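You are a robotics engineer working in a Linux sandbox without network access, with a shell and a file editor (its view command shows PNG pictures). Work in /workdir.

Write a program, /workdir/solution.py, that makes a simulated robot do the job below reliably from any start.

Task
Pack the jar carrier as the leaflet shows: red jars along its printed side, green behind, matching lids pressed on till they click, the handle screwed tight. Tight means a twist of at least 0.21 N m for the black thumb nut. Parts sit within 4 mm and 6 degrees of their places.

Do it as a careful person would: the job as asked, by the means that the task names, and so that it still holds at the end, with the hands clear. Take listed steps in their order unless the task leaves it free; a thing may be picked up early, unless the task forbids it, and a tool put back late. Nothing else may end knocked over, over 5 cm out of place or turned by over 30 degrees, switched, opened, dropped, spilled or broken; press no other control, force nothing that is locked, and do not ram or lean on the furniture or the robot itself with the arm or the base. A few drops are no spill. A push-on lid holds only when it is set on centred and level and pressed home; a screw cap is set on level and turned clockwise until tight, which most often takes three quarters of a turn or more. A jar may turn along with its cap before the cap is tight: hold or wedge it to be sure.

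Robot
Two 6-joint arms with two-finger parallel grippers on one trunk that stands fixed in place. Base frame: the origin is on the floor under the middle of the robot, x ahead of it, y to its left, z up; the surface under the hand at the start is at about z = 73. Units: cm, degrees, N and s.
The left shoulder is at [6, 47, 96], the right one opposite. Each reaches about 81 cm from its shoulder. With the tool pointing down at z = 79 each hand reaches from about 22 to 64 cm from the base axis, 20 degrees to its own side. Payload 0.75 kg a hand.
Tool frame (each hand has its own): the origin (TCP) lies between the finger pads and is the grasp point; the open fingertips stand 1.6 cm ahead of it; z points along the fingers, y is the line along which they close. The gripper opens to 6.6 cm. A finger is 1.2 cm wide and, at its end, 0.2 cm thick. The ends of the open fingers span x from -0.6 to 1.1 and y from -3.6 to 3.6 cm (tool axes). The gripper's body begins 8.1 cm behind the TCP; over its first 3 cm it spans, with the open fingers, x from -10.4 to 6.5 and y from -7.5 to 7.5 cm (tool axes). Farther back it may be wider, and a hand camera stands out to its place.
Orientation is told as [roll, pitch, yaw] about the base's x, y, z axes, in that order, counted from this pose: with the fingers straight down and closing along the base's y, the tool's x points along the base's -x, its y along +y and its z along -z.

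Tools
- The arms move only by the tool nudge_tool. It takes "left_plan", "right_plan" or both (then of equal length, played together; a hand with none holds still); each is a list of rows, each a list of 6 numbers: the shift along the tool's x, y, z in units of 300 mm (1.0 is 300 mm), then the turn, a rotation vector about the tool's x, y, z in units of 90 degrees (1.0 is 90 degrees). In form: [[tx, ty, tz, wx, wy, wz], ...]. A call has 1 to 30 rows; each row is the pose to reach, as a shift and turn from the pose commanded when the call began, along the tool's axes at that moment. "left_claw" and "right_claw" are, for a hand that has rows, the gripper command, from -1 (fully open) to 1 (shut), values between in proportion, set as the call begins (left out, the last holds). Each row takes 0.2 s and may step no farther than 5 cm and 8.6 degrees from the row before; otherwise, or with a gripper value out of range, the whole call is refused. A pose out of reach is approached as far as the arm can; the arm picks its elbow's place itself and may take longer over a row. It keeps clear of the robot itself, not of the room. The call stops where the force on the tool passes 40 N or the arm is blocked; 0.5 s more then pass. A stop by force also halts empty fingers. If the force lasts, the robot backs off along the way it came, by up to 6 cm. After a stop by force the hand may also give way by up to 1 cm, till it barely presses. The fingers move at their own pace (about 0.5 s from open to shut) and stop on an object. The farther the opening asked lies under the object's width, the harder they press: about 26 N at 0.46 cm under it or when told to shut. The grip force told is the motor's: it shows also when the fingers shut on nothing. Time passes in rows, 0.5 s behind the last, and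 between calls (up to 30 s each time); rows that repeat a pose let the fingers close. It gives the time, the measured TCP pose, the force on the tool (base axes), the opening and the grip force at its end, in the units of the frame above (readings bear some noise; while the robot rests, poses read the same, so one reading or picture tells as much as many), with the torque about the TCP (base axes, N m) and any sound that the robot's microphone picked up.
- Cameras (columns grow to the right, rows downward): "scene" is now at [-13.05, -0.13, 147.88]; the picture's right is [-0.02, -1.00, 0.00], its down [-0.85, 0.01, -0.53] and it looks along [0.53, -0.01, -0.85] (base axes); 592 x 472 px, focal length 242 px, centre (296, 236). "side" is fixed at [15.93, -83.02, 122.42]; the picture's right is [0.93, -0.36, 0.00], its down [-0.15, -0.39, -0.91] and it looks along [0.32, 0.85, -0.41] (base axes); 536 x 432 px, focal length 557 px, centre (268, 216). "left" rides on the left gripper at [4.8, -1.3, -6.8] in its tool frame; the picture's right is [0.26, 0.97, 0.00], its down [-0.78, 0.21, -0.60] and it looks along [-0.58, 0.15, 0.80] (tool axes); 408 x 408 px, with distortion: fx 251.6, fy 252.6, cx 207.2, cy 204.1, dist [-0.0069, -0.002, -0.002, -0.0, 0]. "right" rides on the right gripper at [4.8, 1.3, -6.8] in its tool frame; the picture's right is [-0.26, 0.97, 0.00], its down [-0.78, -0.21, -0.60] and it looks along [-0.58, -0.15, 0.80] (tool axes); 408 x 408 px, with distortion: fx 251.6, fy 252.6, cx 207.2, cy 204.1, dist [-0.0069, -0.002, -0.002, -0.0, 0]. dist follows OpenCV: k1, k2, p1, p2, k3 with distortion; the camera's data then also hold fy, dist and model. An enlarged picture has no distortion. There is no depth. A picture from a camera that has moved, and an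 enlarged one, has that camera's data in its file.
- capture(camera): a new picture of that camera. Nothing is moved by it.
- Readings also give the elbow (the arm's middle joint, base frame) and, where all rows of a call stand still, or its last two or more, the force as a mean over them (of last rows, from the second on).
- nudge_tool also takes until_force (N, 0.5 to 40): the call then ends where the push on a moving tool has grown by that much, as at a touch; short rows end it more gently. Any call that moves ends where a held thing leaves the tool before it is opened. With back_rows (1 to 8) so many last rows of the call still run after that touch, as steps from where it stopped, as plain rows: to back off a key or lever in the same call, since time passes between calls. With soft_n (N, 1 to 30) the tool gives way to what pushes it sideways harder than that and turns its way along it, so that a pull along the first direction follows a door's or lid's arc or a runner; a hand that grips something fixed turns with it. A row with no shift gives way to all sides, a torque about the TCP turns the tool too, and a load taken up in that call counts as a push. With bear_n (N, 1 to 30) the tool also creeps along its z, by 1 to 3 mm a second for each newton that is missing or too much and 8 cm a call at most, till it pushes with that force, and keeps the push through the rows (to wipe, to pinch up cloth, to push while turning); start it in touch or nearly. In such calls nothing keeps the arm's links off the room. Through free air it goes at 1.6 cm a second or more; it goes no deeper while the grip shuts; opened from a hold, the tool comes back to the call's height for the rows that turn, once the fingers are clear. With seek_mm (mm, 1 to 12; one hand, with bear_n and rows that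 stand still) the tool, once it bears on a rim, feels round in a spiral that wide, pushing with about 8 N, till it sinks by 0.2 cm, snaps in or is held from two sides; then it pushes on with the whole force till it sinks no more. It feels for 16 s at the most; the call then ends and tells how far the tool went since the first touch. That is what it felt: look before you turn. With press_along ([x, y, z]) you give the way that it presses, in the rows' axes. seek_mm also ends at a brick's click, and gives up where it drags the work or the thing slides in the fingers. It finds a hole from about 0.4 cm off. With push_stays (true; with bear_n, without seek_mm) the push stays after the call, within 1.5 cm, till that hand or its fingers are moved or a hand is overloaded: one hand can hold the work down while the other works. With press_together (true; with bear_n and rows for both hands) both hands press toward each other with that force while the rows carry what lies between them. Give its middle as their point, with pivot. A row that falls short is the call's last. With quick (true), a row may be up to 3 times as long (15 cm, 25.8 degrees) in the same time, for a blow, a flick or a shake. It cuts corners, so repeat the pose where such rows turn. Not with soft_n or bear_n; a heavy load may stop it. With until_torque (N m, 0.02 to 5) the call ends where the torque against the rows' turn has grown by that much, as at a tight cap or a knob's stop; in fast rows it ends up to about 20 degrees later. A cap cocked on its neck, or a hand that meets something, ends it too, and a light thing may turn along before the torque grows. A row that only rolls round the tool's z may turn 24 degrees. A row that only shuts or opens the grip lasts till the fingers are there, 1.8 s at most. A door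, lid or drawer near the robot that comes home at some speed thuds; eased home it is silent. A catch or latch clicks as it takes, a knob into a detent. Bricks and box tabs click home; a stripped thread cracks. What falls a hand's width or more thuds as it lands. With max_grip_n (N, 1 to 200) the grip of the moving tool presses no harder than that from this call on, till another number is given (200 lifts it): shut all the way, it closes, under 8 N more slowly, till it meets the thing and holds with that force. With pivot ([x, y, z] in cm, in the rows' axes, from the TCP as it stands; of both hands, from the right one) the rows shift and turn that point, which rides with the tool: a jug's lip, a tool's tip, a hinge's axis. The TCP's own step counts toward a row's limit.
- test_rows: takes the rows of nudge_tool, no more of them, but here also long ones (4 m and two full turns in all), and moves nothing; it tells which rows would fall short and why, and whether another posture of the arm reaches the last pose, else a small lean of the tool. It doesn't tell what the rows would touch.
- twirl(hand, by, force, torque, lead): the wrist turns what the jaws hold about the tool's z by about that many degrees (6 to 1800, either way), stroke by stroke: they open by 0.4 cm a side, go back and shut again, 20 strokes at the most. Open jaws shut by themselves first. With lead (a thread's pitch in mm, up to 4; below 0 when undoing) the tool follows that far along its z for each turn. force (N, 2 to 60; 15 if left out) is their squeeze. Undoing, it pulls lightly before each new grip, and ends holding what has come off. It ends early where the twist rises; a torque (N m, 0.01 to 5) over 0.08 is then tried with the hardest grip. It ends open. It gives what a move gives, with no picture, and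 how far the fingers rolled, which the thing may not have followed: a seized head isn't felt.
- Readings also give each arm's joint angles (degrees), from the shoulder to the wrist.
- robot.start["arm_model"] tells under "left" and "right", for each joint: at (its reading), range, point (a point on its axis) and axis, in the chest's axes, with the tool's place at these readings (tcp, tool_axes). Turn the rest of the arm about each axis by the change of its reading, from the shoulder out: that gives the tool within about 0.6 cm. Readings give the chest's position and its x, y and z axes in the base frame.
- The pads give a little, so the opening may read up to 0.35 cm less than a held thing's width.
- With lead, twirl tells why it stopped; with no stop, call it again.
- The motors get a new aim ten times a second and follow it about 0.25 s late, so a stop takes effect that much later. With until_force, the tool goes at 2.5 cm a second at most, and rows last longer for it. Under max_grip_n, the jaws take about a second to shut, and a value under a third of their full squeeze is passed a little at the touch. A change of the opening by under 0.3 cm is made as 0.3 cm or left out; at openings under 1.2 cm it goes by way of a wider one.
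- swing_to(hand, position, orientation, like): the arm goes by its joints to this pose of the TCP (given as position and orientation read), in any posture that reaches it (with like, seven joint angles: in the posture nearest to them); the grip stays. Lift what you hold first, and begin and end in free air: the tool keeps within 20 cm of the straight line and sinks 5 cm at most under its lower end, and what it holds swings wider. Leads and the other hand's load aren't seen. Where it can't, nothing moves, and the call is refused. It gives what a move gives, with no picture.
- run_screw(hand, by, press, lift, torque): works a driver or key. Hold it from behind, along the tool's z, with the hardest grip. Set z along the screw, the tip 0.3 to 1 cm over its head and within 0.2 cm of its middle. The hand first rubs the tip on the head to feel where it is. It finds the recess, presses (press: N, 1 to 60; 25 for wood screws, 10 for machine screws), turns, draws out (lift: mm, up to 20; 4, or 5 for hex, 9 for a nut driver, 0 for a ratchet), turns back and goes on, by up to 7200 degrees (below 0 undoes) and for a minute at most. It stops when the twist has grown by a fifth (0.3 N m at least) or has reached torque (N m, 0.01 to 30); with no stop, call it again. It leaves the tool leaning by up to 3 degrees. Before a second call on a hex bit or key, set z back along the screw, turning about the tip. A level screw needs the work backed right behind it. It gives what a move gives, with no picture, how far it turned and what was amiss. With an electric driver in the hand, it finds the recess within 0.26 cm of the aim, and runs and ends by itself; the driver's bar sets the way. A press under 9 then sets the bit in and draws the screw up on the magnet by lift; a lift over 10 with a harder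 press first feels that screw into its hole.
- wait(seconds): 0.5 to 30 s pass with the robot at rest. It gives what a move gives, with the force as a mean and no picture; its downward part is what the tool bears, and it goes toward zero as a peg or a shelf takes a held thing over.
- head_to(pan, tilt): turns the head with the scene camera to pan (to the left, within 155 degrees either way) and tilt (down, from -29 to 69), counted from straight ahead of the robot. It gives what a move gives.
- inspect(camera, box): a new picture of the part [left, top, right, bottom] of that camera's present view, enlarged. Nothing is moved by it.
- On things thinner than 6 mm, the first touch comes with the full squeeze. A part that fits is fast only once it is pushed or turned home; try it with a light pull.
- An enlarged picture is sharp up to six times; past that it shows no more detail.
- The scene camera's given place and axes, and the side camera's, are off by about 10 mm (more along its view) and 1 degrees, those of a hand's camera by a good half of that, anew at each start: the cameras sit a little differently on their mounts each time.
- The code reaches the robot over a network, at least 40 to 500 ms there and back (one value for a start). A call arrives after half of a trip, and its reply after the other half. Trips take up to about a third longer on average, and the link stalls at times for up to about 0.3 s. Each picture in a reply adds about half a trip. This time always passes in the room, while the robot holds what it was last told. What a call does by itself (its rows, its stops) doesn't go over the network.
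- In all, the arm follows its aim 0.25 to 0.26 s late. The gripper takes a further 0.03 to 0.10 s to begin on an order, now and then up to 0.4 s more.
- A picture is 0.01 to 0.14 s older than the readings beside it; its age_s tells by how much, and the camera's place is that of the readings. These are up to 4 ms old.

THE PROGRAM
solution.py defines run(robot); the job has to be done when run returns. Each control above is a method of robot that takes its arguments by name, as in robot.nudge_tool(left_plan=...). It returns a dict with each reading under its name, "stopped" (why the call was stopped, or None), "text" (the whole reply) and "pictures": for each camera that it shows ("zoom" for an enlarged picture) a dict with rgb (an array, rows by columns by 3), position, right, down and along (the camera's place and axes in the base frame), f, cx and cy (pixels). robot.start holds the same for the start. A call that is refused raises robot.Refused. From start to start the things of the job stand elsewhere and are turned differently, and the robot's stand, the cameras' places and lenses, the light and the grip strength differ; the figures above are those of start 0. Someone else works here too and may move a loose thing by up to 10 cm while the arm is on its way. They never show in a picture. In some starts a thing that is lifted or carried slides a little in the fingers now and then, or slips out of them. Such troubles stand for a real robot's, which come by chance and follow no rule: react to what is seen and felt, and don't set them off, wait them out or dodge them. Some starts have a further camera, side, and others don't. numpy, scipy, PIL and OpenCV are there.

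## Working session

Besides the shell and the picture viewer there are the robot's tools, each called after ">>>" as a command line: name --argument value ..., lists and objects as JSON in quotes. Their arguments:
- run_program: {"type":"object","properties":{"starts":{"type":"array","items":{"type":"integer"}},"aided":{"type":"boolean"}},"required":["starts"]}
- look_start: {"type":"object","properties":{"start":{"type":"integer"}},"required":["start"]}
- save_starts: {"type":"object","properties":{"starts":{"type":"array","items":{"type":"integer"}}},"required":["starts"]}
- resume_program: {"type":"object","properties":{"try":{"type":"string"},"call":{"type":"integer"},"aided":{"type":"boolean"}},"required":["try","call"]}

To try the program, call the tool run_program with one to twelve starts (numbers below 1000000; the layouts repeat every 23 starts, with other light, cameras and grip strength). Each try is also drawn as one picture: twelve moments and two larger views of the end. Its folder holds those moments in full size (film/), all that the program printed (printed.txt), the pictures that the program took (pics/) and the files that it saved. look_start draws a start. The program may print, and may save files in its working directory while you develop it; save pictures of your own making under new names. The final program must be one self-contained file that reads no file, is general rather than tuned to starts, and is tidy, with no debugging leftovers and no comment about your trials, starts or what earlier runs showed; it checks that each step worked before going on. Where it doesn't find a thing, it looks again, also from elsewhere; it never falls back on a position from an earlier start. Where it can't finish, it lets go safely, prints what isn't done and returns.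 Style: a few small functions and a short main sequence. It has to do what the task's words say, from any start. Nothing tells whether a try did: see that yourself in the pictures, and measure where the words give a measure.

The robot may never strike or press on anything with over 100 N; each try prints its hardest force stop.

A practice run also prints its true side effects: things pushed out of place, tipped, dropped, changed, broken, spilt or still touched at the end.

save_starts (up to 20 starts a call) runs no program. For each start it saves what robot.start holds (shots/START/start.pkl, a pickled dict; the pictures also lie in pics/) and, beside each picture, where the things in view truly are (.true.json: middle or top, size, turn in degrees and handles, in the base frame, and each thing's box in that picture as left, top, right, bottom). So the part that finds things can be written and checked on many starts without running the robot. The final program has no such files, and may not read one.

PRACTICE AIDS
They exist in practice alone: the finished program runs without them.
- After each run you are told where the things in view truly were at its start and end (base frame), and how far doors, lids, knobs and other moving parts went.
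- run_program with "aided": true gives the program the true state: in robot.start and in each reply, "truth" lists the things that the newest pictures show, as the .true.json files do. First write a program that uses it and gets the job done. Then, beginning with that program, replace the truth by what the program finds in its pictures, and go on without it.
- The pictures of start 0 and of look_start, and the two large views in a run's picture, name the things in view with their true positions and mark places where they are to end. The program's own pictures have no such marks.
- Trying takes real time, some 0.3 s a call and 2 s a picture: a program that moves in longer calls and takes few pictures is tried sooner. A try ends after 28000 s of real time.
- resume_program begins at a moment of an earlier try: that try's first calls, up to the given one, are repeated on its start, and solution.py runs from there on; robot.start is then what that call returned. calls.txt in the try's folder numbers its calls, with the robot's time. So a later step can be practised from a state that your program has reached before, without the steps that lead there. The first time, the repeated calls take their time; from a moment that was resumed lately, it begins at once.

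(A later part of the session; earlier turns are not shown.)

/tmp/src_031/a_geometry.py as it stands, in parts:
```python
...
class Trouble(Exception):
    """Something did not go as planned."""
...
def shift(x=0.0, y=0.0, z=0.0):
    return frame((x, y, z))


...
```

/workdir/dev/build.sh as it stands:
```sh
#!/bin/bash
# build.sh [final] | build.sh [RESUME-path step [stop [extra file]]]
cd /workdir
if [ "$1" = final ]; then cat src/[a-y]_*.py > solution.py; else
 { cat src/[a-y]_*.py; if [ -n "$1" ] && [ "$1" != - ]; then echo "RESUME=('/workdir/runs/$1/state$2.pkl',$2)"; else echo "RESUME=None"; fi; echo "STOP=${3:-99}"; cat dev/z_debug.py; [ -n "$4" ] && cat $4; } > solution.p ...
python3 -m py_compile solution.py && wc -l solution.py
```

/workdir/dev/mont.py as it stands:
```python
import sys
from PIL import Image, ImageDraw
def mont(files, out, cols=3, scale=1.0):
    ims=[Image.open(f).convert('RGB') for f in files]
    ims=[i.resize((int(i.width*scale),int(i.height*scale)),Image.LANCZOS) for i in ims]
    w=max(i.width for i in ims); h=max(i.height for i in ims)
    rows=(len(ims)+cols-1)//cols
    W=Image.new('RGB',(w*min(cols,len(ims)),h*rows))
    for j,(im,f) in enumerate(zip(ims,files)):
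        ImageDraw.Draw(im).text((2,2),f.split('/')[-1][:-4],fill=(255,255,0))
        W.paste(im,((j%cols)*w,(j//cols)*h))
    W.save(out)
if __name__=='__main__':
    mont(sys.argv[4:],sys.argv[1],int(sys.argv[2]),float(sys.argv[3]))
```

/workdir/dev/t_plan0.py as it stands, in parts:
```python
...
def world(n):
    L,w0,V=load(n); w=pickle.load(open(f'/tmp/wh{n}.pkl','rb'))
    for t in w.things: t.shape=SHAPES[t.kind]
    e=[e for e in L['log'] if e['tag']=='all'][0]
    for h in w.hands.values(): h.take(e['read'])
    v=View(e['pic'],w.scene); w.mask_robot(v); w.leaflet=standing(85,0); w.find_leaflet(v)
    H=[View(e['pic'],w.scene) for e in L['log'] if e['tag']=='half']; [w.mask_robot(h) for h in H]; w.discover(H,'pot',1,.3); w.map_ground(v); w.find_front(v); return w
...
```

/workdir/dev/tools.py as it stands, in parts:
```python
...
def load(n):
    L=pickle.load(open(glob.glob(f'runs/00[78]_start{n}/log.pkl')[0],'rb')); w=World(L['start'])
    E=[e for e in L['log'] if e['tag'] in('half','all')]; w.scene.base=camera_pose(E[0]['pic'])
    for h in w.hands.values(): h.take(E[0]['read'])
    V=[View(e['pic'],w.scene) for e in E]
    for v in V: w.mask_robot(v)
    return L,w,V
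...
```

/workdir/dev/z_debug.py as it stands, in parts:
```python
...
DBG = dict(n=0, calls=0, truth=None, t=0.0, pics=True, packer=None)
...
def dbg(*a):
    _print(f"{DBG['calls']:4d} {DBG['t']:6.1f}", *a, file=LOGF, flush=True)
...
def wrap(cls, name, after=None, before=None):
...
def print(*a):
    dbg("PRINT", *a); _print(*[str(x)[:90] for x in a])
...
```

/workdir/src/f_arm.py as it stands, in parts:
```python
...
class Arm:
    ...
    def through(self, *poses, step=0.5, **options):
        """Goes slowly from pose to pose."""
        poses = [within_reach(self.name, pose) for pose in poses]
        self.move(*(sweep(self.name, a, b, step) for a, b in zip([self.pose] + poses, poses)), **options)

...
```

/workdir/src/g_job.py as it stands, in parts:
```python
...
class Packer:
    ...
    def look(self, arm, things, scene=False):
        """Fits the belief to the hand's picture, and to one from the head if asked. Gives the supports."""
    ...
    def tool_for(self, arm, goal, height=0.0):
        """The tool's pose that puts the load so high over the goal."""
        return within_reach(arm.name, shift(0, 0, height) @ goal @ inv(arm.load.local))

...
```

```bash
cd /workdir && cat src/d_world.py
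```

```text
# ---------------------------------------------------------------- the things on the table

COUNTS = {"carrier": 1, "long divider": 1, "short divider": 2, "jar": 6, "lid": 6, "handle": 1, "nut": 2}
LEAST_MERIT = {"carrier": 0.45, "pot": 0.3, "jar": 0.45, "lid": 0.75, "handle": 0.7, "rack": 0.45, "nut": 0.72}
LEAFLET, LEAFLET_LEAN = (21.5, 31.5), 15
SLACK = spread(0.08, 0.18)
SCENE_DOUBT = spread((1.2, 1.2, 1.8), 1.0)
GROUND = np.array([[(x, y, TABLE) for y in range(-56, 57)] for x in range(24, 86)], float)
BARE_GUESS = np.array([(x, y, TABLE) for x in range(36, 68) for y in range(-34, 35)], float)


def lasting(before, after):
    """The share of an arm's slack that stays as it is when the tool goes from one pose to another."""
    moved = untwist(inv(before) @ after)
    return np.exp(-norm(moved[:3]) / 25 - norm(moved[3:]) / 1.5)


class Hand:
    """What is believed about one arm: its joints, its tool and its camera."""

    def __init__(self, belief, name, start):
        self.name, self.joints, parent = name, [], None
        for degrees in (1.0, 0.6, 0.6, 2.3, 1.6, 2.8):
            parent = Node(belief, parent, np.eye(4), np.zeros((6, 6)))
            about = [degrees if axis == JOINT_AXES[len(self.joints)] else 0.05 for axis in "xyz"]
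            parent.fade(0.0, spread(0.04, about))
            self.joints.append(parent)
        self.tool = Node(belief, parent, shift(WRIST) @ turn("y", 90), SLACK)
        self.read = tool_at(start[name + "_position"], start[name + "_orientation"])
        mount = inv(self.read) @ camera_pose(start["pictures"][name])
        self.camera = Node(belief, self.tool, mount, spread((0.45, 0.45, 0.7), 0.5))
        self.take(start)

    def take(self, reply):
        self.width = reply[self.name + "_gripper_width"]
        self.follow(tool_at(reply[self.name + "_position"], reply[self.name + "_orientation"]))

    def follow(self, read):
        """Moves the believed arm to where the motors read the tool."""
        keep = lasting(self.read, read)
        self.tool.fade(keep, (1 - keep ** 2) * SLACK)
        self.read, self.angles = read, joints_for(self.name, read)
        for node, axis, angle, link in zip(self.joints, JOINT_AXES, self.angles, (0,) + LINKS):
            node.base = (frame(shoulder(self.name)) if node.parent is None else shift(link)) @ turn(axis, angle)

    def view(self, picture):
        self.follow(camera_pose(picture) @ inv(self.camera.base))
        return View(picture, self.camera)

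    def angles_for(self, pose):
        """What the joints will read when the tool truly has this pose."""
        mean, angles = self.tool.belief.mean, joints_for(self.name, pose)
        errors = [twist(mean[node.slot]) for node in self.joints]
        tool = self.tool.base @ twist(lasting(self.tool.pose, pose) * mean[self.tool.slot])
        for _ in range(3):
            true = frame(shoulder(self.name))
            for error, axis, angle, link in zip(errors, JOINT_AXES, angles, (0,) + LINKS):
                true = true @ shift(link) @ turn(axis, angle) @ error
            angles = joints_for(self.name, pose @ inv(true @ tool) @ joint_frames(self.name, angles)[-1])
        return angles

    def hulls(self, camera):
        """The parts of this arm that may stand in a camera's way."""
        hulls = [apply(self.tool.pose, corners) for corners in gripper_hulls(self.name, self.width)]
        return hulls[:4] if camera is self.camera else hulls + [apply(j.pose, LINK_HULL) for j in self.joints[1:3]]

    def calibrate_mount(self, views):
        """Finds where the camera sits on the gripper from the outline of the open fingers. Tells how well that fits."""
        edges = []
        for corners in (finger_corners(self.width, side) for side in (-1, 1)):
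            edges += [line(corners[i], corners[i] + 0.7 * (corners[i + 4] - corners[i]), 0.15) for i in (1, 3)]
            edges.append(line(corners[0], corners[3], 0.06)[2:-2])
        edges, belief, fits = np.vstack(edges), self.camera.belief, []
        prior, shifts = belief.mean.copy(), twists(steps(1.6, 0.08), steps(1.6, 0.08), steps(2.4, 0.24), 0, 0, 0)
        shifts = shifts[np.argsort(-sum(view.edge_scores(inv(self.camera.local @ shifts), edges, 70) for view in views))]
        for _ in range(20):
            belief.mean = prior.copy()
            belief.mean[self.camera.slot] += untwist(shifts[0])
            shown = views[0].at(views[0].free, views[0].project(apply(self.tool.pose, edges[:, :3])))
            sights = [Sight(view, self.tool, edges[shown]) for view in views]
            cov = fit_sights(belief, sights, prior, (6, 4, 3, 2, 2, 1.5))
            fits.append((np.mean([sight.support for sight in sights]), belief.mean, cov))
            shifts = shifts[norm((shifts - shifts[0])[:, :3, 3] * (1, 1, 0.6), axis=1) > 0.25]
        support, belief.mean, belief.cov = max(fits, key=lambda fit: fit[0])
        return support


class World:
    """Finds the things in pictures and keeps track of them."""

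    def __init__(self, start):
        self.belief, self.things, self.leaflet = Belief(), [], standing(85, 0)
        self.scene = Node(self.belief, None, camera_pose(start["pictures"]["scene"]), SCENE_DOUBT)
        self.hands = {name: Hand(self.belief, name, start) for name in SIDE}

    def known(self, kind=None):
        return [thing for thing in self.things if not thing.missing and kind in (None, thing.kind)]

    @property
    def carrier(self):
        if not self.known("carrier"):
            raise Trouble("the carrier is not to be seen")
        return self.known("carrier")[0]

    def mask_robot(self, view):
        for hand in self.hands.values():
            view.free &= ~view.cover(hand.hulls(view.camera), 0.15 if view.camera is hand.camera else 0.5)

    def explained(self, view, but=None, margin=0.2):
        """A mask of the pixels that known things account for."""
        return view.cover([apply(pose, solid.corners) for shape, pose in self.bodies(but) for solid in shape.solids],
                          margin)

    def paints(self, view):
        if view.paints is None:
            bare = view.project(BARE_GUESS)
            clear = view.at(view.free & ~self.explained(view), bare)
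            view.learn_paints(bare[clear] if clear.sum() > 10 else np.argwhere(view.free)[::50, ::-1])
        return view.paints

    def paint(self, view, name, points):
        return view.at(self.paints(view)[name], view.project(points))

    def visible(self, view, points, others):
        """Which of these points the camera sees past the (shape, pose) pairs."""
        camera = view.camera.pose
        seen = apply(inv(camera), points)
        shown = view.at(view.free, view.pixels(seen)) & (seen[:, 2] > 2) & (points[:, 2] > TABLE - 0.1)
        for shape, pose in others:
            local, eye = apply(inv(pose), points[shown]), apply(inv(pose), camera[:3, 3])
            rays = (local - eye) / norm(local - eye, axis=1, keepdims=True)
            if shown.any() and norm(np.cross(rays, eye), axis=1).min() < norm(shape.corners, axis=1).max():
                shown[shown] = ~np.any([solid.hides(eye, local) for solid in shape.solids], 0)
        return shown

    def bodies(self, but=None):
        return [(thing.shape, thing.pose) for thing in self.known() if thing is not but]

    def sight(self, view, node, shape, pose, others):
        """The edges that the view should show of a shape at this pose, or None if they are too few."""
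        edges = shape.outline(apply(inv(pose), view.camera.pose[:3, 3]))
        shown = self.visible(view, apply(pose, edges[:, :3]), others + [(shape, pose)])
        return Sight(view, node, edges[shown], shown.mean()) if shown.sum() >= 14 else None

    def sights(self, view):
        bodies = dict(zip(self.known(), self.bodies()))
        sights = (self.sight(view, thing, *body, [b for t, b in bodies.items() if t is not thing])
                  for thing, body in bodies.items())
        return [sight for sight in sights if sight]

    def aim(self, view):
        """Searches a hand camera's pose, where that is too uncertain for edges to be matched at once."""
        sights = [s for s in self.sights(view) if not s.node.holder] if view.camera is not self.scene else []
        if not sights:
            return False
        anchor = (self.known("carrier") or [sights[0].node])[0]
        camera, moves = view.camera.pose, view.camera.relative_jacobian(anchor)
        edges = np.vstack([np.c_[apply(s.node.pose, s.edges[:, :3]), s.edges[:, 3:] @ s.node.pose[:3, :3].T]
                           for s in sights])
        points, doubt = thinned(edges[:, :3], 50), moves @ self.belief.cov @ moves.T + spread(0.01, 0.01)
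        flow = [view.pixels(apply(inv(camera @ twist(1e-4 * axis)), points)) - view.project(points) for axis in np.eye(6)]
        flow = np.reshape(flow, (6, -1)) / 1e-4
        stiffness = flow @ flow.T / len(points)
        blur = np.sqrt(np.trace(stiffness @ doubt))
        if blur < 1.5:
            return False
        random, best = np.random.default_rng(0), np.zeros((1, 6))
        for pixels, count in ((np.inf, int(min(12000, 500 * blur))), (5, 3000), (3, 2000), (2, 1500), (1, 1000)):
            scatter = 1.5 * inv(inv(doubt) + 6 * stiffness / pixels ** 2)
            tries = np.resize(best, (count, 6)) + random.multivariate_normal(np.zeros(6), scatter, count)
            tries = np.vstack([best, tries])
            best = tries[np.argsort(-view.edge_scores(inv(camera @ twists_from(tries)), edges, 300))[:int(count / 60)]]
        steer(view.camera, anchor, best[0])
        return True

    def fit(self, views):
        """Fits the belief's mean to these views. Gives the sights, and the share of their edges that are met."""
        prior = self.belief.mean.copy()
        if any([self.aim(view) for view in views]):
            fit_sights(self.belief, [s for view in views for s in self.sights(view)], prior, (5, 4))
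        sights = [s for view in views for s in self.sights(view)]
        fit_sights(self.belief, sights, prior, (5, 4, 3, 2))
        return sights, sum(s.support * len(s.edges) for s in sights) / max(1, sum(len(s.edges) for s in sights))

    def update(self, views):
        """Takes in what these views show. Gives the support for each thing that they should show well."""
        belief, tries, tool = self.belief, [], views[0].camera.parent
        prior, cov = belief.mean.copy(), belief.cov.copy()
        for extra in (0, 1, 9) if tool else (0,):
            belief.mean, belief.cov = prior.copy(), cov.copy()
            if extra:
                tool.fade(1.0, extra * spread(0.3, 0.7))
            sights, met = self.fit(views)
            tries.append((met - 0.03 * extra ** 0.5, sights, belief.mean, belief.cov))
            if met > 0.72:
                break
        met, sights, belief.mean, belief.cov = max(tries, key=lambda attempt: attempt[0])
        good = [s for s in sights if s.support > 0.5 and met > 0.45]
        belief.cov = fit_sights(belief, good, prior, (2, 2))
        support = {}
        for sight in sights:
            if sight in good:
                self.note_colour(sight.view, sight.node)
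            if sight.share > 0.2:
                support[sight.node] = max(support.get(sight.node, 0), sight.support)
        return support

    def note_colour(self, view, thing):
        if thing.kind in ("jar", "lid"):
            points = apply(thing.pose, LABEL if thing.kind == "jar" else thing.shape.spots)
            points = points[self.visible(view, points, self.bodies())]
            thing.redness += np.sum(self.paint(view, "red", points) - self.paint(view, "green", points))

    def overlaps(self, shape, poses, but):
        """Which of these poses put the shape where a known thing is."""
        spots = apply(poses, shape.spots)[..., :2]
        taken = np.zeros(len(poses), bool)
        for other, pose in self.bodies(but):
            if other is not SHAPES["rack"] or shape.round:
                planes = ConvexHull(apply(pose, other.corners)[:, :2]).equations
                taken |= ((spots @ planes[:, :2].T + planes[:, 2]).max(-1) < 0.1).any(1)
        return taken

    def best_fits(self, view, shape, poses, edges, doubt, apart, tries, thing=None):
        """The best fits, as (support, pose), of a shape among these poses, tried so many cm apart."""
        poses = poses[np.argsort(-view.edge_scores(inv(view.camera.pose) @ poses, edges))[:3000]]
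        fits, others = [], self.bodies(thing)
        while len(poses) and tries:
            sight = self.sight(view, None, shape, poses[0], others)
            if sight and sight.share > 0.12:
                pose = sight.refine(poses[0], doubt)
                fits.append((sight.support, pose))
            ends = apply(poses, shape.corners[[0, -1]])
            poses, tries = poses[norm(ends - ends[0], axis=2).max(1) > apart], tries - 1
        return sorted(fits, key=lambda fit: -fit[0])

    def refind(self, views, thing):
        """Searches near the believed pose of a thing that fits poorly. Tells whether it found a better one."""
        sights = [self.sight(view, thing, thing.shape, thing.pose, self.bodies(thing)) for view in views]
        sight = max(filter(None, sights), key=lambda s: len(s.edges) * s.view.f ** 0.5, default=None)
        if sight is None or any(lid.body is thing for lid in self.known("lid") if lid is not thing):
            return False
        sight.measure(thing.pose, 2)
        if thing.holder:
            pitches = steps(8 if thing.kind == "nut" else 36, 2)
            poses = thing.holder.tool.pose @ twists(steps(1.5, 0.15), 0, steps(2.0, 0.15), 0, pitches, 0) @ thing.local
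        else:
            seated = (0.45, 12) if thing.kind == "short divider" else (0.75 * thing.shape.round, 0)
            reach, skew = seated if thing.packed else (1.8, 6)
            shifts, skews = steps(reach, 0.15), steps(skew * thing.shape.swivels(thing.pose), 1)
            poses = thing.pose @ inv(thing.rest) @ twists(shifts, shifts, 0, 0, 0, skews) @ thing.rest
        fits = self.best_fits(sight.view, thing.shape, poses, sight.edges, thing.play(), 0.45, 6, thing)
        gain, least = (0.15, 0.58) if thing.kind == "nut" else (0.08, 0.7 if thing.holder else 0.6)
        if not fits or fits[0][0] < max(sight.support + gain, least):
            return False
        body = thing.body
        body.put(fits[0][1] @ inv(thing.pose) @ body.pose, thing.play() * (1 if thing.parent else 25), body.parent)
        return True

    def track(self, views, things):
        """Updates the belief, and searches again for those of the things that fit poorly."""
        support = self.update(views)
        moved = [thing for thing in things if support.get(thing, 1) < 0.75 and self.refind(views, thing)]
        return self.update(views) if moved else support

    def likely_poses(self, view, shape, rest):
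        """Poses all over the table where the shape, resting so, would show its paint and no known thing stands."""
        step, paints = 0.35 if shape.round else 0.9, self.paints(view)
        scale = view.f / norm(view.camera.pose[:3, 3] - (50, 0, TABLE))
        grid = twists(np.arange(28, 80, step), np.arange(-58, 48, step), TABLE, 0, 0, 0)
        grid = grid[self.before_leaflet(grid[:, :3, 3]) > 0]
        pixels = view.project(grid[:, :3, 3])
        grid = grid[view.at(view.free, pixels) & (view.at(cv2.blur(paints["table"], (int(9 * scale),) * 2), pixels) > 0.1)]
        if shape.round and toppled(rest):
            label = view.project(apply(grid, ring(1.0, 2 * shape.radius - 0.3, 6)[:, :3]))
            grid = grid[view.at(paints["bright"] * ~self.explained(view), label).mean(1) > 0.3]
            poses = (twists(0, 0, 0, 0, 0, range(0, 360, 8)) @ shift(-shape.height / 2) @ rest)[:, None]
            return (grid[:, None, None] @ poses @ twists(0, 0, 0, 0, (0, -18), 0)).reshape(-1, 4, 4)
        if shape.round:
            poses = grid[self.paint(view, shape.paint, apply(grid, shape.spots)).mean(1) > 0.6]
            if shape is SHAPES["jar"]:
                label = view.project(apply(poses, LABEL[LABEL[:, 0] < -1]))
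                poses = poses[view.at(np.maximum(paints["bright"], self.explained(view)), label).mean(1) > 0.15]
            return poses[~self.overlaps(shape, poses, None)]
        rims, to_camera = shape.rims(), inv(view.camera.pose)
        grid = grid[~self.overlaps(SHAPES["nut"], grid, None)]
        poses = np.vstack([grid @ turn("z", yaw) @ rest for yaw in np.arange(-90, 90, 5)])
        poses = poses[np.argsort(-view.warm_rims(to_camera @ poses, thinned(rims, 40), 0.7 * scale))[:2000]]
        poses = poses[~self.overlaps(shape, poses, None)][:300]
        nudges = inv(rest) @ twists((-0.3, 0, 0.3), (-0.3, 0, 0.3), 0, 0, 0, (-1.7, 0, 1.7)) @ rest
        poses = (poses[:, None] @ nudges).reshape(-1, 4, 4)
        return poses[np.argsort(-view.warm_rims(to_camera @ poses, thinned(rims, 100), 0.3 * scale))[:1500]]

    def stands_out(self, view, shape, pose):
        """From 0 to 1: whether the shape there covers pixels of its own and has bare table around it."""
        hulls, unexplained = [apply(pose, solid.corners) for solid in shape.solids], ~self.explained(view)
        body = view.cover(hulls, 0) & view.free
        halo = view.cover(hulls, 1.0) & ~view.cover(hulls, 0.3) & view.free & unexplained
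        if not body.any() or not halo.any():
            return 0.0
        merit = ramp(unexplained[body].mean(), 0.15, 0.4) * ramp(self.paints(view)["table"][halo].mean(), 0, 0.4)
        if shape.round:
            return merit
        return merit * ramp(view.warm_rims(inv(view.camera.pose) @ pose[None], shape.rims(), 2.5)[0], 0.2, 0.7)

    def labelled(self, view, pose):
        """From 0 to 1: whether a jar at this pose would show a label's colours."""
        points = apply(pose, LABEL)
        points = points[self.visible(view, points, self.bodies() + [(SHAPES["jar"], pose)])]
        return ramp(self.paint(view, "bright", points).mean(), 0, 0.4) if len(points) > 2 else 0.7

    def merit(self, view, shape, support, pose):
        merit = support * self.stands_out(view, shape, pose) * (support > 0.62 or not toppled(pose))
        return merit * (0.5 + 0.5 * self.labelled(view, pose)) if shape is SHAPES["jar"] else merit

    def discover(self, views, kind, count, least, upset=False):
        """Looks all over the table for things of a kind, upset ones too if asked, and admits the likeliest
        till there are `count`."""
        first = not any(thing.kind == kind for thing in self.things)
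        racked = [(t.kind, t.local) for t in self.things if getattr(t.parent, "kind", "") == "rack" and not t.lost]
        shape, found = filled_rack(RACKED if first else racked) if kind == "rack" else SHAPES[kind], []
        rests, apart = [np.eye(4)] + upset * [shape.on_side], 2 if shape.round else 1
        while len(self.known(kind)) < count:
            found = [fit for fit in found if not self.overlaps(shape, fit[-1][None], None)[0]]
            if max((self.merit(*fit) for fit in found), default=0) < min(least + 0.2, 0.9):
                found = [(view, shape, *fit) for view in views for rest in rests
                         for fit in self.best_fits(view, shape, self.likely_poses(view, shape, rest), shape.edges,
                                                   shape.sliding(rest, 0.5, 3), apart, 2 * count + 8)]
            merit, pose = max(((self.merit(*fit), fit[-1]) for fit in found), key=lambda m: m[0], default=(0, None))
            if merit < least:
                break
            thing = self.admit(kind, pose, shape.sliding(pose, 20, 30))
            for divider, place in RACKED if kind == "rack" and first else ():
                self.admit(divider, pose @ place, spread((0.05, 0.3, 0.01), (1, 0.05, 0.5)), thing)

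    def level_camera(self, halves):
        """Fits the scene camera's height and slant to the clearest round things."""
        for kind in ("jar", "lid"):
            self.discover(halves, kind, 4, 0.3)
        for _ in range(2):
            self.update(halves)
            self.scene.put(self.scene.pose, SCENE_DOUBT)
            for thing in self.known():
                thing.slid_to(thing.pose, 20, 0)
        for thing in self.known():
            thing.lost = True
        for view in halves:
            view.paints = None

    def survey(self, halves, whole, upset=()):
        """Finds whatever is missing in enlarged pictures of the table. Things of some kinds may be upset."""
        for kind, least in LEAST_MERIT.items():
            views = halves if SHAPES[kind].round else halves + [whole] if kind == "handle" else [whole]
            self.discover(views, kind, COUNTS.get(kind, 1), least, kind in upset)
        self.track(halves, self.known())

    def review(self, views):
        """Gives up the loose things that these views no longer show where they were."""
        for thing in self.known():
            thing.loosen()
        for thing, support in self.track(views, self.known()).items():
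            if support < 0.6 and not thing.packed and thing.parent is None and thing.kind != "pot":
                thing.lost = True

    def retrieve(self, views, thing, places):
        """Looks for a lost thing about each (parent, pose), and takes the first where it shows."""
        for parent, pose in places:
            thing.lost, thing.holder = False, None
            thing.put(pose, thing.play(), parent)
            if self.track(views, [thing]).get(thing, 0) > 0.7:
                return
        thing.lost = True

    def lacking(self):
        return [kind for kind, count in COUNTS.items() if len(self.known(kind)) < count]

    def map_ground(self, view):
        """Notes how deep each cm of the table's plane lies in bare table (above 0) or in something foreign."""
        bare = np.maximum(self.paints(view)["table"], self.explained(view, margin=0.5))
        bare = view.at(np.where(view.free, bare, 0.5).astype(np.float32), view.project(GROUND))
        inside = (cv2.blur(bare, (2, 2)) > 0.7).astype(np.uint8)
        self.ground = cv2.distanceTransform(inside, cv2.DIST_L2, 5) - cv2.distanceTransform(1 - inside, cv2.DIST_L2, 5)

    def find_front(self, view):
        """Finds the table's front edge, as the clearest line across the picture in front of all things."""
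        nearest = min((apply(pose, shape.corners)[:, 0].min() for shape, pose in self.bodies()), default=40)
        xs, ys, lines = np.arange(25, max(nearest, 28), 0.25), np.arange(-30, 25, 0.5), []
        for slope in steps(0.12, 0.01):
            points = np.stack(np.broadcast_arrays(xs[:, None] + slope * ys, ys, TABLE), -1)
            shades = np.median(view.at(view.image, view.project(points)), 1)
            lines += [(norm(change), x, slope) for change, x in zip(shades[3:] - shades[:-3], xs)]
        _, x, slope = max(lines)
        self.front = min(x + 1.8, nearest), slope

    def inboard(self, points):
        """How far the points lie behind the table's front edge."""
        return points[..., 0] - self.front[0] - self.front[1] * points[..., 1]

    def find_leaflet(self, view):
        """Finds the leaflet, which leans on the wall, as a board of dense print with a plain surround."""
        slopes = np.hypot(*np.gradient(view.image.mean(2)))
        busy = ramp(cv2.blur(slopes, (5, 5)), 0.01, 0.05)
        board = np.array([(0, y, z) for y in range(-24, 25) for z in range(15, 35)], float)
        inside = np.minimum(LEAFLET[0] - np.abs(board[:, 1]), LEAFLET[1] - board[:, 2])
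        printed, around = board[(inside > 1) & (inside < 4)], board[inside < 0]
        poses = twists(np.arange(60, 80, 0.5), np.arange(-25, 26), TABLE, 0, 0, steps(6, 3)) @ turn("y", LEAFLET_LEAN)
        scores = [[view.at(busy, view.project(apply(chunk, points))).mean(1) for points in (printed, around)]
                  for chunk in np.array_split(poses, 30)]
        self.leaflet = poses[np.subtract(*np.hstack(scores)).argmax()]

    def before_leaflet(self, points):
        """How far the points are clear of the leaflet and the room behind it, at the least."""
        local = apply(inv(self.leaflet), points)
        return np.max([-local[..., 0], np.abs(local[..., 1]) - LEAFLET[0], local[..., 2] - LEAFLET[1]], 0)

    def ground_at(self, points):
        index = np.rint(points[..., :2] - GROUND[0, 0, :2]).astype(int).clip(0, np.subtract(GROUND.shape[:2], 1))
        return self.ground[index[..., 0], index[..., 1]]

    def admit(self, kind, pose, doubt, parent=None):
        lost = [thing for thing in self.things if thing.lost and thing.kind == kind]
        thing = lost[0] if lost else Thing(self.belief, kind)
        self.things += [] if lost else [thing]
        thing.put(pose, doubt, parent)
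        thing.lost, thing.packed, thing.holder, thing.redness = False, False, None, 0.0
        return thing
```

```bash
cd /workdir && grep -nE "STEP|PRINT|look#|BRING|PUT_|TIP_IN|RETRACE|SEAT|RELEASE|CLEAR" runs/032_start63/log.txt | head -50 | cut -c1-220
```

```text
1:   9    0.0 STEP 0  long divider
5:  11   33.4   look#1 scene mean 0.94 n3 nut -1.00 d[-0.02  0.    0.04] 
6:  12   33.4   look#2 right mean 0.76 n4 nut 0.76 d[-0.05 -0.06 -0.2 ] 
8:  14   36.7   look#3 right mean 0.77 n4 nut 0.67 d[-0.04 -0.02  0.01] 
11:  16   40.8 PUT_ON_TABLE [ 36. -19.  73.]
12:  16   40.8 BRING [ 36. -19.  73.]
14:  18   44.2   look#4 scene mean 0.99 n2 nut -1.00 d[ 0.   -0.   -0.01] tilt 0.1 
15:  19   44.2   look#5 right mean 0.52 n4 nut 0.55 d[ 0.07  0.07 -0.01] tilt 0.1 LOW green lid:0.35
17:  20   49.0 RELEASE
20:  23   52.1   look#6 scene mean 1.00 n2 nut -1.00 d[-0.   -0.1  -0.01] 
21:  24   52.1   look#7 right mean 0.71 n2 nut 0.75 d[-0.   -0.01  0.02] 
26:  27   63.7   look#8 scene mean 0.95 n5 nut 0.97 d[0.01 0.   0.  ] 
27:  28   63.7   look#9 left mean 0.83 n6  
29:  30   69.4   look#10 left mean 0.82 n3 nut 0.63 d[-0.01 -0.01 -0.01] 
32:  32   74.0 PUT_ON_TABLE [36. 16. 73.]
33:  32   74.0 BRING [36. 16. 73.]
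35:  34   77.2   look#11 scene mean 0.91 n3 nut -1.00 d[-0.  0. -0.] tilt 0.1 
36:  35   77.2   look#12 left mean 0.70 n2 nut 0.47 d[ 0. -0. -0.] tilt 0.1 LOW nut:0.47
38:  36   82.3 RELEASE
41:  39   86.1   look#13 scene mean 0.93 n4 nut 0.97 d[-0.04  0.02 -0.  ] 
42:  40   86.1   look#14 left mean 0.71 n3  
46:  43   93.8   look#15 scene mean 0.94 n7 carrier 0.91 d[-0.    0.01  0.01] 
47:  44   93.8   look#16 right mean 0.63 n8  LOW green jar:0.43 red jar:0.28 nut:0.33
49:  46   98.4   look#17 right mean 0.56 n5 carrier 0.73 d[-0.02  0.04 -0.01] LOW green jar:0.43 nut:0.23
55:  52  114.1   look#18 scene mean 0.94 n4 carrier 0.92 d[-0.16 -0.14  0.01] 
56:  53  114.1   look#19 right mean 0.67 n5  LOW red jar:0.46 red jar:0.33
59:  55  121.9   look#20 scene mean 0.95 n9 rack 0.87 d[-0.01  0.01  0.01]; long divider 0.94 d[-0.01  0.01  0.01] 
60:  56  121.9   look#21 right mean 0.79 n11  LOW rack:0.42 nut:0.30
62:  58  125.1   look#22 right mean 0.67 n8 long divider 0.82 d[-0.02 -0.03  0.  ] LOW rack:0.27 nut:0.08
65:  60  131.0 BRING carrier [0.  0.  0.8]
67:  62  137.0   look#23 scene mean 0.95 n10 long divider 0.95 d[ 0.05 -0.12 -0.26] tilt 2.9; carrier 0.89 d[-0.03 -0.02  0.03] 
68:  63  137.0   look#24 right mean 0.65 n3  LOW green jar:0.12
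70:  65  142.8   look#25 scene mean 0.95 n11 long divider 0.98 d[ 0.01 -0.    0.02] tilt 0.3; carrier 0.90 d[-0.    0.    0.01] 
71:  66  142.8   look#26 right mean 0.64 n3  LOW green jar:0.13
73:  68  149.6   look#27 scene mean 0.93 n8 long divider 0.97 d[-0.01  0.69  0.75] tilt 19.7 
74:  69  149.6   look#28 right mean 0.45 n3  LOW green jar:0.33 red jar:0.27
75:  69  149.6 PRINT Trying again: injected
77:  71  158.6   look#29 scene mean 0.80 n11 long divider 0.92 d[0.   0.04 0.06] tilt 1.0 LOW short divider:0.18 short divider:0.33
78:  72  158.6   look#30 right mean 0.69 n8  LOW short divider:0.30 nut:0.16
79:  72  158.6 BRING carrier [0.  0.  0.8]
80:  72  158.6 PRINT Looking again: the long divider can't be put down as it is held
81:  72  158.6 CLEAR_HANDS
82:  72  158.6 PUT_ANYWHERE
83:  72  158.6 RETRACE
90:  80  173.3   look#31 scene mean 0.88 n20 green jar 0.92 d[ 0.01  0.01 -0.  ]; red jar 0.90 d[ 0.  0. -0.]; green jar 0.87 d[ 0.01 -0.   -0.  ] LOW short divider:0.38
91:  80  173.3   look#32 scene mean 0.92 n20 green jar 0.92 d[ 0.  0. -0.]; red jar 0.90 d[ 0.  0. -0.]; green jar 0.87 d[ 0.  0. -0.] 
93:  80  173.3   look#33 scene mean 0.90 n21 long divider 0.24 d[ 0.01 -0.   -0.01] LOW long divider:0.24
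94:  80  173.3   look#34 scene mean 0.90 n21 long divider 0.54 d[ 0.06  0.16 -0.  ] 
96:  82  179.8   look#35 left mean 0.85 n7  
97:  82  179.8   look#36 left mean 0.85 n7 green jar 0.81 d[-0. -0.  0.]; red jar 0.69 d[0.   0.   0.01]; green jar 0.90 d[ 0. -0.  0.] 
```

View /workdir/runs/032_start63/o029_scene.jpg

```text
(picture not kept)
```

```bash
cd /workdir && grep -nE "PRINT|look#|BRING|PUT_|TIP_IN|RETRACE|SEAT|RELEASE|CLEAR|STEP" runs/031_start63/log.txt | sed -n 28,60p | cut -c1-220; echo; grep -nE "PRINT|look#|BRING|PUT_|TIP_IN|RETRACE|SEAT|RELEASE|CLEAR|STEP" runs/031_start62/log.txt | awk '/Trying again/{f=1} f' | head -30 | cut -c1-220
```

```text
55:  48  100.4   look#21 right mean 0.64 n8  LOW green jar:0.49 green jar:0.45 red jar:0.49 nut:0.37
57:  50  105.1   look#22 right mean 0.50 n5 carrier 0.63 d[-0.01  0.01  0.  ] LOW green jar:0.40 green jar:0.37 nut:0.26
59:  52  109.7   look#23 right mean 0.60 n4 carrier 0.65 d[-0.04 -0.01 -0.01] LOW nut:0.28
61:  54  114.5   look#24 right mean 0.63 n7 carrier 0.74 d[ 0.02  0.01 -0.01] LOW green jar:0.40 green jar:0.26 nut:0.33
67:  60  129.9   look#25 scene mean 0.93 n5 carrier 0.91 d[ 0.11 -0.1   0.01] 
68:  61  129.9   look#26 right mean 0.64 n5  LOW red jar:0.38 red jar:0.32
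71:  63  137.2   look#27 scene mean 0.97 n9 rack 0.89 d[-0.  0.  0.]; long divider 0.94 d[-0.01  0.    0.  ] 
72:  64  137.2   look#28 right mean 0.75 n12  LOW rack:0.25 nut:0.09
74:  66  142.0   look#29 right mean 0.66 n7 long divider 0.83 d[-0.01 -0.02  0.01] LOW rack:0.30 nut:0.05
77:  68  147.5 BRING carrier [0.  0.  0.8]
79:  70  153.5   look#30 scene mean 0.95 n10 long divider 0.94 d[ 0.02 -0.16 -0.22] tilt 3.6; carrier 0.90 d[-0.03 -0.01  0.03] 
80:  71  153.5   look#31 right mean 0.71 n3  LOW green jar:0.30
82:  73  157.4   look#32 scene mean 0.96 n10 long divider 0.95 d[-0.03 -0.03 -0.03] tilt 0.1; carrier 0.90 d[-0.   -0.    0.01] 
83:  74  157.4   look#33 right mean 0.62 n3  LOW green jar:0.11
84:  74  157.4 TIP_IN [0.  0.  0.8]
86:  76  162.0   look#34 scene mean 0.95 n11 long divider 0.89 d[-0.    0.04  0.04] tilt 4.1; carrier 0.90 d[0.   0.   0.01] 
87:  77  162.0   look#35 right mean 0.64 n3  LOW green jar:0.15
89:  79  168.7   look#36 scene mean 0.95 n9 long divider 0.97 d[0.01 0.02 0.04] tilt 0.3 
90:  80  168.7   look#37 right mean 0.61 n3  LOW green jar:0.16
91:  80  168.7 TIP_IN [0.  0.  0.8]
93:  82  175.0   look#38 scene mean 0.94 n8 long divider 0.95 d[-0.01  0.71  1.03] tilt 25.9; carrier 0.91 d[-0.01 -0.03  0.01] 
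94:  83  175.0   look#39 right mean 0.45 n4  LOW green jar:0.47 green jar:0.30 red jar:0.29
95:  83  175.0 PRINT Trying again: the long divider has shifted
97:  85  184.0   look#40 scene mean 0.72 n10 long divider 0.86 d[ 0.02 -0.07  0.02] tilt 0.1 LOW rack:0.40 short divider:0.07 short divider:0.09
98:  86  184.0   look#41 right mean 0.73 n8  LOW nut:0.12
99:  86  184.0 BRING carrier [0.  0.  0.8]
100:  86  184.0 PRINT Looking again: the long divider can't be put down as it is held
101:  86  184.0 CLEAR_HANDS
102:  86  184.0 PUT_BACK
103:  86  184.0 BRING rack [3.5 0.  0.6]
105:  88  188.2   look#42 scene mean 0.92 n12 long divider 0.92 d[0.01 0.01 0.05] tilt 0.4; rack 0.49 d[-0.18 -0.03 -0.  ] LOW rack:0.49
106:  89  188.2   look#43 right mean 0.74 n10 rack 0.33 d[ 0.09  0.03 -0.07] LOW carrier:0.16 rack:0.33 nut:0.18
107:  89  188.2 PUT_ANYWHERE

84:  72  137.8 PRINT Trying again: the long divider has shifted
86:  74  146.9   look#34 scene mean 0.94 n8 long divider 1.00 d[-0.    0.    0.12] tilt 0.6 
87:  75  146.9   look#35 right mean 0.94 n7  
88:  75  146.9 BRING carrier [0.  0.  0.8]
89:  75  146.9 PRINT Looking again: the long divider can't be put down as it is held
90:  75  146.9 CLEAR_HANDS
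91:  75  146.9 PUT_BACK
92:  75  146.9 BRING rack [3.5 0.  0.6]
94:  77  149.4   look#36 scene mean 0.95 n12 long divider 0.91 d[-0.01  0.01  0.04] tilt 0.4; rack 0.90 d[-0.04  0.    0.  ] 
95:  78  149.4   look#37 right mean 0.91 n9  
97:  80  156.1   look#38 scene mean 0.97 n7 long divider 0.98 d[-0.06 -0.18 -0.35] tilt 4.1; rack 0.95 d[-0.01  0.    0.  ] 
98:  81  156.1   look#39 right mean 0.70 n7  LOW green lid:0.00 green lid:0.48
100:  83  161.1   look#40 scene mean 0.98 n6 long divider 0.97 d[ 0.01  0.   -0.01] tilt 0.4; rack 0.98 d[-0. -0.  0.] 
101:  84  161.1   look#41 right mean 0.71 n5  LOW green lid:0.00
103:  86  164.9   look#42 scene mean 0.98 n7 long divider 0.97 d[0. 0. 0.] tilt 0.5; rack 0.98 d[0.01 0.   0.  ] 
104:  87  164.9   look#43 right mean 0.70 n6  LOW green lid:0.03
105:  87  164.9 SEAT rack [3.5 0.  0.6]
109:  90  170.8 RELEASE rack
112:  93  173.7   look#44 scene mean 0.97 n7 long divider 0.97 d[ 0.02 -0.01  0.  ] 
113:  94  173.7   look#45 right mean 0.70 n8  LOW green lid:0.00 rack:0.48
116:  98  177.1   look#46 scene mean 0.95 n21 red jar 0.89 d[-0.    0.01 -0.  ]; red jar 0.93 d[-0.    0.01  0.  ]; red jar 0.91 d[ 0.01  0.02 -0.  ] 
117:  98  177.1   look#47 scene mean 0.95 n21 red jar 0.89 d[ 0.  0. -0.]; red jar 0.93 d[-0.  0.  0.]; red jar 0.91 d[ 0.  0. -0.] 
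121: 100  184.3   look#48 scene mean 0.98 n7 carrier 0.98 d[0.01 0.01 0.  ] 
122: 101  184.3   look#49 left mean 0.57 n12  LOW red lid:0.00 red lid:0.44 green lid:0.17 green lid:0.08 green lid:0.08
124: 103  188.6   look#50 left mean 0.54 n11 carrier 0.56 d[-0.    0.07 -0.08] LOW red lid:0.48 red lid:0.03 green lid:0.10 green lid:0.09 green lid:0.21
130: 109  199.1   look#51 scene mean 0.97 n6 carrier 0.95 d[ 0.02 -0.05  0.  ] 
131: 110  199.1   look#52 left mean 0.55 n11  LOW red lid:0.27 red lid:0.19 green lid:0.04 green lid:0.05 green lid:0.26
135: 113  207.5   look#53 scene mean 0.98 n8 rack 0.98 d[0.01 0.   0.  ]; long divider 0.92 d[0.01 0.   0.  ] 
136: 114  207.5   look#54 right mean 0.81 n12  LOW green jar:0.48 rack:0.45
138: 116  210.3   look#55 right mean 0.77 n8 long divider 0.78 d[-0.   -0.01  0.02] LOW rack:0.48
```

```bash
cd /workdir && export OMP_NUM_THREADS=1 OPENBLAS_NUM_THREADS=1; cat > dev/x_tilt.py <<'EOF'
_tip = Packer.tip_in
def tip_in(self, arm, place, rim):
    if not DBG.get("done"):
        DBG["done"] = True; c = self.world.carrier
        arm.through(self.tool_for(arm, c.pose @ place @ shift(0, 1.2, rim + 1.5)), self.tool_for(arm, c.pose @ place @ shift(0, 1.2, rim - 4.5)), free=False)
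        self.look(arm, [arm.load], scene=True)
        raise Trouble("injected")
    return _tip(self, arm, place, rim)
Packer.tip_in = tip_in
wrap(Packer, "retrace", None, lambda p, *a: dbg("RETRACE"))
EOF
dev/build.sh - 0 99; python3 dev/smoke.py 9 | tail -3; dev/build.sh 031_start63 0 2 dev/x_tilt.py
```

```text
2397 solution.py
The carrier is packed.
calls 498 sim 492.0 real 59
2407 solution.py
```

>>> resume_program --try "031_start63" --call 9

```text
start 63: the program ran to its end; ended at 411 s after 167 calls; force stops 0; side effects: none; picture: runs/033_start63/film.png
truly, at the start (base frame, cm): jar carrier middle [52.9, -1.9, 80.5], turned -86.0 degrees; long divider middle [48.0, -30.3, 75.4], turned -89.0 degrees; short divider middle [41.0, -30.4, 75.4], turned -89.0 degrees; short divider middle [44.5, -30.3, 75.4], turned -89.0 degrees; smooth paste jar middle [44.1, 14.2, 76.4], turned -88.0 degrees; smooth paste jar middle [51.3, 15.9, 76.4], turned 4.0 degrees; smooth paste jar middle [58.8, 16.4, 76.4], turned -89.0 degrees; crunchy paste jar middle [39.9, 24.1, 76.4], turned -76.0 degrees; crunchy paste jar middle [50.0, 23.8, 76.4], turned -75.0 degrees; crunchy paste jar middle [70.9, 20.5, 76.4], turned -69.0 degrees; carrier handle middle [51.8, 31.4, 73.8], turned 0.0 degrees; red jar lid middle [54.2, -18.4, 73.7], turned -90.0 degrees; red jar lid middle [55.2, -27.0, 73.7], turned -93.0 degrees; red jar lid middle [54.1, -36.6, 73.7], turned -84.0 degrees; green jar lid middle [62.5, -18.3, 73.7], turned -90.0 degrees; green jar lid middle [62.5, -26.6, 73.7], turned -90.0 degrees
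truly, at the end (base frame, cm): jar carrier middle [41.5, -1.2, 80.5], turned -88.0 degrees; long divider middle [46.4, -29.5, 74.8], turned -89.0 degrees; short divider middle [40.9, -30.4, 75.4], turned -89.0 degrees; short divider middle [44.3, -30.4, 75.4], turned -89.0 degrees; smooth paste jar middle [44.1, 14.2, 76.4], turned -88.0 degrees; smooth paste jar middle [51.3, 15.9, 76.4], turned 4.0 degrees; smooth paste jar middle [58.8, 16.4, 76.4], turned -89.0 degrees; crunchy paste jar middle [39.9, 24.1, 76.4], turned -76.0 degrees; crunchy paste jar middle [50.0, 23.8, 76.4], turned -75.0 degrees; crunchy paste jar middle [70.9, 20.5, 76.4], turned -69.0 degrees; carrier handle middle [51.8, 31.4, 73.8], turned 0.0 degrees; red jar lid middle [54.2, -18.4, 73.7], turned -90.0 degrees; red jar lid middle [55.2, -27.0, 73.7], turned -93.0 degrees; red jar lid middle [54.1, -36.6, 73.7], turned -84.0 degrees; green jar lid middle [62.5, -18.3, 73.7], turned -90.0 degrees; green jar lid middle [62.5, -26.6, 73.7], turned -90.0 degrees
Trying again: injected
Looking again: the long divider can't be put down as it is held
Looking again: no loose long divider is to be seen
Looking again: no loose long divider is to be seen
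Looking again: no loose long divider is to be seen
Looking again: no loose long divider is to be seen
Looking again: no loose long divider is to be seen
Looking again: no loose long divider is to be seen
<run_path>.Trouble: the long divider could not be packed
calls 176 sim 411.1 real 604
```

```bash
cd /workdir && awk '/injected/{f=1} f' runs/033_start63/log.txt | head -32 | cut -c1-250
```

```text
  66  144.3 PRINT Trying again: injected
  67  153.7  move r [5, 12, 5] to [ 48.11 -31.59  84.93] lean 19 err [-0.08 -0.19 -0.09] 0.4 dq [-0.23 -0.11  0.37  0.12 -0.21  0.21] F [-0.3, -0.7, 0.7] w 0.38
  68  153.7   look#27 scene mean 0.71 n9 long divider 0.89 d[ 0.01 -0.03  0.06] tilt 0.8 LOW rack:0.48 short divider:0.07 short divider:0.08
  69  153.7   look#28 right mean 0.70 n9  LOW green lid:0.41 nut:0.10
  69  153.7 BRING carrier [0.  0.  0.8]
  69  153.7 PRINT Looking again: the long divider can't be put down as it is held
  69  153.7 CLEAR_HANDS
  69  153.7 PUT_BACK
  69  153.7 BRING rack [3.5 0.  0.6]
  70  158.2  move r [3] to [ 48.12 -31.62  90.37] lean 19 err [-0.19 -0.05  0.07] 0.3 dq [-0.06 -0.54  0.68  0.27 -0.36 -0.08] F [-0.7, -0.5, -2.3] w 0.38
  71  158.2   look#29 scene mean 0.94 n12 long divider 0.97 d[ 0.01 -0.    0.08] tilt 0.4; rack 0.70 d[-0.19 -0.03 -0.  ] 
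  72  158.2   look#30 right mean 0.74 n10 rack 0.36 d[ 0.11 -0.01 -0.1 ] LOW carrier:0.19 rack:0.36 nut:0.21
  73  167.5  move r [1, 25] to [ 47.96 -31.66  78.3 ] lean 19 err [0.13 0.19 0.04] 0.3 dq [ 0.07  0.19 -0.53  0.2   0.21 -0.35] F [0.5, 0.1, 0.9] w 0.38
  74  167.5   look#31 scene mean 0.96 n8 long divider 0.92 d[-0.   -0.01 -0.04] tilt 0.1; rack 0.91 d[ 0.  0. -0.] 
  75  167.5   look#32 right mean 0.60 n7  LOW green lid:0.29 red lid:0.37 green lid:0.32
  76  172.5  move r [2, 2] to [ 47.96 -31.65  78.35] lean 19 err [0.07 0.11 0.  ] 0.3 dq [ 0.14  0.14 -0.26 -0.13  0.1  -0.07] F [0.5, 0.5, 1.0] w 0.38
  77  172.5   look#33 scene mean 0.95 n8 long divider 0.93 d[ 0.   -0.01 -0.02] tilt 0.1; rack 0.89 d[ 0.01 -0.   -0.  ] 
  78  172.5   look#34 right mean 0.61 n7  LOW green lid:0.30 red lid:0.41 green lid:0.36
  78  172.5 SEAT rack [3.5 0.  0.6]
  79  176.8  move r [4] to [ 47.96 -31.65  76.86] lean 19 err [0.12 0.1  1.  ] 0.7 dq [ 0.25 -1.12 -0.08 -0.37  0.95 -0.24] F [-6.1, -1.8, 19.5] w 0.38
  80  178.1  press r 3 err [0.18 0.11 1.  ] 0.8 dq [ 0.25 -1.08 -0.17 -0.43  0.91 -0.22] F [-3.4, -2.3, 18.7] T [0.01, 0.11, 0.05] w 0.38
  81  179.3  press r 6 err [0.22 0.11 0.99] 0.8 dq [ 0.21 -1.08 -0.17 -0.39  0.8  -0.19] F [-4.4, -1.1, 22.8] T [-0.26, 0.12, 0.01] w 0.38
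  82  180.6  press r 10 err [0.24 0.11 0.98] 0.9 dq [ 0.21 -1.09 -0.13 -0.47  0.69 -0.14] F [-2.5, 0.1, 27.5] T [-0.42, 0.1, -0.04] w 0.38
  82  180.6 PUT_ANYWHERE
  82  180.6 RETRACE
  83  182.9  move r [1, 4] to [ 48.08 -31.95  82.98] lean 0 err [ 0.07  0.   -0.07] 0.1 dq [ 0.02  0.21 -0.2  -0.11  0.05  0.08] F [4.6, 2.9, -1.9] w 0.38
  84  186.8  move r [15] to [ 48.08 -31.95  76.98] lean 0 err [0.09 0.82 0.98] 1.2 dq [ 0.87 -1.11 -0.29  0.21  0.57 -0.1 ] F [-2.9, 1.6, 15.4] w 0.38
  85  188.2  grip r (1.38,) w 1.36 f 0.0 F [0.4, 0.5, 1.0]
  86  190.3  move r [6] to [ 48.04 -31.96  81.06] lean 0 err [-0.12 -0.01 -0.04] 0.3 dq [-0.   -0.02  0.13  0.14  0.11 -0.28] F [-0.3, 1.2, -2.8] w 1.36
  87  192.6  move r [7] to [ 30. -38. 100.] lean 40 err [0.11 0.24 0.33] 1.4 dq [ 0.96 -0.55 -0.26 -0.26 -0.68  0.09] F [2.1, 0.9, 1.7] w 1.36
  87  192.6 FIND_THINGS
  90  192.6   look#35 scene mean 0.92 n20 green jar 0.87 d[-0.  0.  0.]; red jar 0.88 d[-0.01 -0.    0.  ]; green jar 0.86 d[-0. -0.  0.] 
```

```bash
cd /workdir && python3 dev/mont.py /tmp/m.png 2 1 runs/033_start63/o033_scene.jpg runs/033_start63/o034_right.jpg; python3 - <<'EOF'
import json,glob
f=glob.glob('/workdir/shots/0/*scene*.true.json')+glob.glob('/workdir/shots/0/pics/*scene*.true.json')
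print(f[:2])
for t in json.load(open(f[0])) if isinstance(json.load(open(f[0])),list) else json.load(open(f[0])).get('things',[]):
    print(t)
EOF
```

```text
['/workdir/shots/0/pics/000_scene.true.json']
{'name': 'jar carrier', 'centre': [54.0, -1.0, 80.5], 'size': [22.9, 14.3, 15.0], 'yaw': -90.0, 'tilt': 0, 'foot_top_z': [73.0, 88.0], 'box': [266, 163, 329, 206]}
{'name': 'long divider', 'centre': [46.9, -26.4, 75.4], 'size': [19.1, 0.5, 3.6], 'yaw': -88.0, 'tilt': 0, 'foot_top_z': [73.6, 77.2], 'box': [339, 198, 390, 206]}
{'name': 'short divider', 'centre': [39.9, -26.6, 75.4], 'size': [12.5, 0.5, 3.6], 'yaw': -88.0, 'tilt': 0, 'foot_top_z': [73.6, 77.2], 'box': [350, 213, 386, 221]}
{'name': 'short divider', 'centre': [43.4, -26.5, 75.4], 'size': [12.5, 0.5, 3.6], 'yaw': -88.0, 'tilt': 0, 'foot_top_z': [73.6, 77.2], 'box': [348, 205, 384, 213]}
{'name': 'smooth paste jar', 'centre': [39.7, 14.7, 76.4], 'size': [5.0, 5.0, 6.8], 'yaw': 81.0, 'tilt': 0, 'foot_top_z': [73.0, 79.8], 'box': [247, 205, 262, 226]}
{'name': 'smooth paste jar', 'centre': [49.1, 17.3, 76.4], 'size': [5.0, 5.0, 6.8], 'yaw': -91.0, 'tilt': 0, 'foot_top_z': [73.0, 79.8], 'box': [242, 186, 257, 206]}
{'name': 'smooth paste jar', 'centre': [61.2, 15.3, 76.4], 'size': [5.0, 5.0, 6.8], 'yaw': -95.0, 'tilt': 0, 'foot_top_z': [73.0, 79.8], 'box': [251, 164, 265, 184]}
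{'name': 'crunchy paste jar', 'centre': [41.9, 25.0, 76.4], 'size': [5.0, 5.0, 6.8], 'yaw': -94.0, 'tilt': 0, 'foot_top_z': [73.0, 79.8], 'box': [218, 201, 236, 222]}
{'name': 'crunchy paste jar', 'centre': [51.5, 25.4, 76.4], 'size': [5.0, 5.0, 6.8], 'yaw': -117.0, 'tilt': 0, 'foot_top_z': [73.0, 79.8], 'box': [222, 181, 238, 202]}
{'name': 'crunchy paste jar', 'centre': [61.7, 23.0, 76.4], 'size': [5.0, 5.0, 6.8], 'yaw': 5.0, 'tilt': 0, 'foot_top_z': [73.0, 79.8], 'box': [232, 163, 244, 183]}
{'name': 'carrier handle', 'centre': [55.6, 31.7, 73.8], 'size': [24.0, 2.2, 1.6], 'yaw': -1.0, 'tilt': 0, 'foot_top_z': [73.0, 74.6], 'box': [207, 166, 225, 213]}
{'name': 'red jar lid', 'centre': [53.4, -17.6, 73.7], 'size': [5.2, 5.2, 1.5], 'yaw': -77.0, 'tilt': 0, 'foot_top_z': [73.0, 74.5], 'box': [332, 186, 346, 199]}
{'name': 'red jar lid', 'centre': [40.8, -14.7, 73.7], 'size': [5.2, 5.2, 1.5], 'yaw': -100.0, 'tilt': 0, 'foot_top_z': [73.0, 74.5], 'box': [327, 211, 342, 224]}
{'name': 'red jar lid', 'centre': [53.7, -35.2, 73.7], 'size': [5.2, 5.2, 1.5], 'yaw': -87.0, 'tilt': 0, 'foot_top_z': [73.0, 74.5], 'box': [375, 186, 390, 198]}
{'name': 'green jar lid', 'centre': [61.6, -17.0, 73.7], 'size': [5.2, 5.2, 1.5], 'yaw': -95.0, 'tilt': 0, 'foot_top_z': [73.0, 74.5], 'box': [329, 172, 342, 184]}
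{'name': 'green jar lid', 'centre': [54.3, -27.2, 73.7], 'size': [5.2, 5.2, 1.5], 'yaw': -90.0, 'tilt': 0, 'foot_top_z': [73.0, 74.5], 'box': [355, 185, 369, 197]}
```

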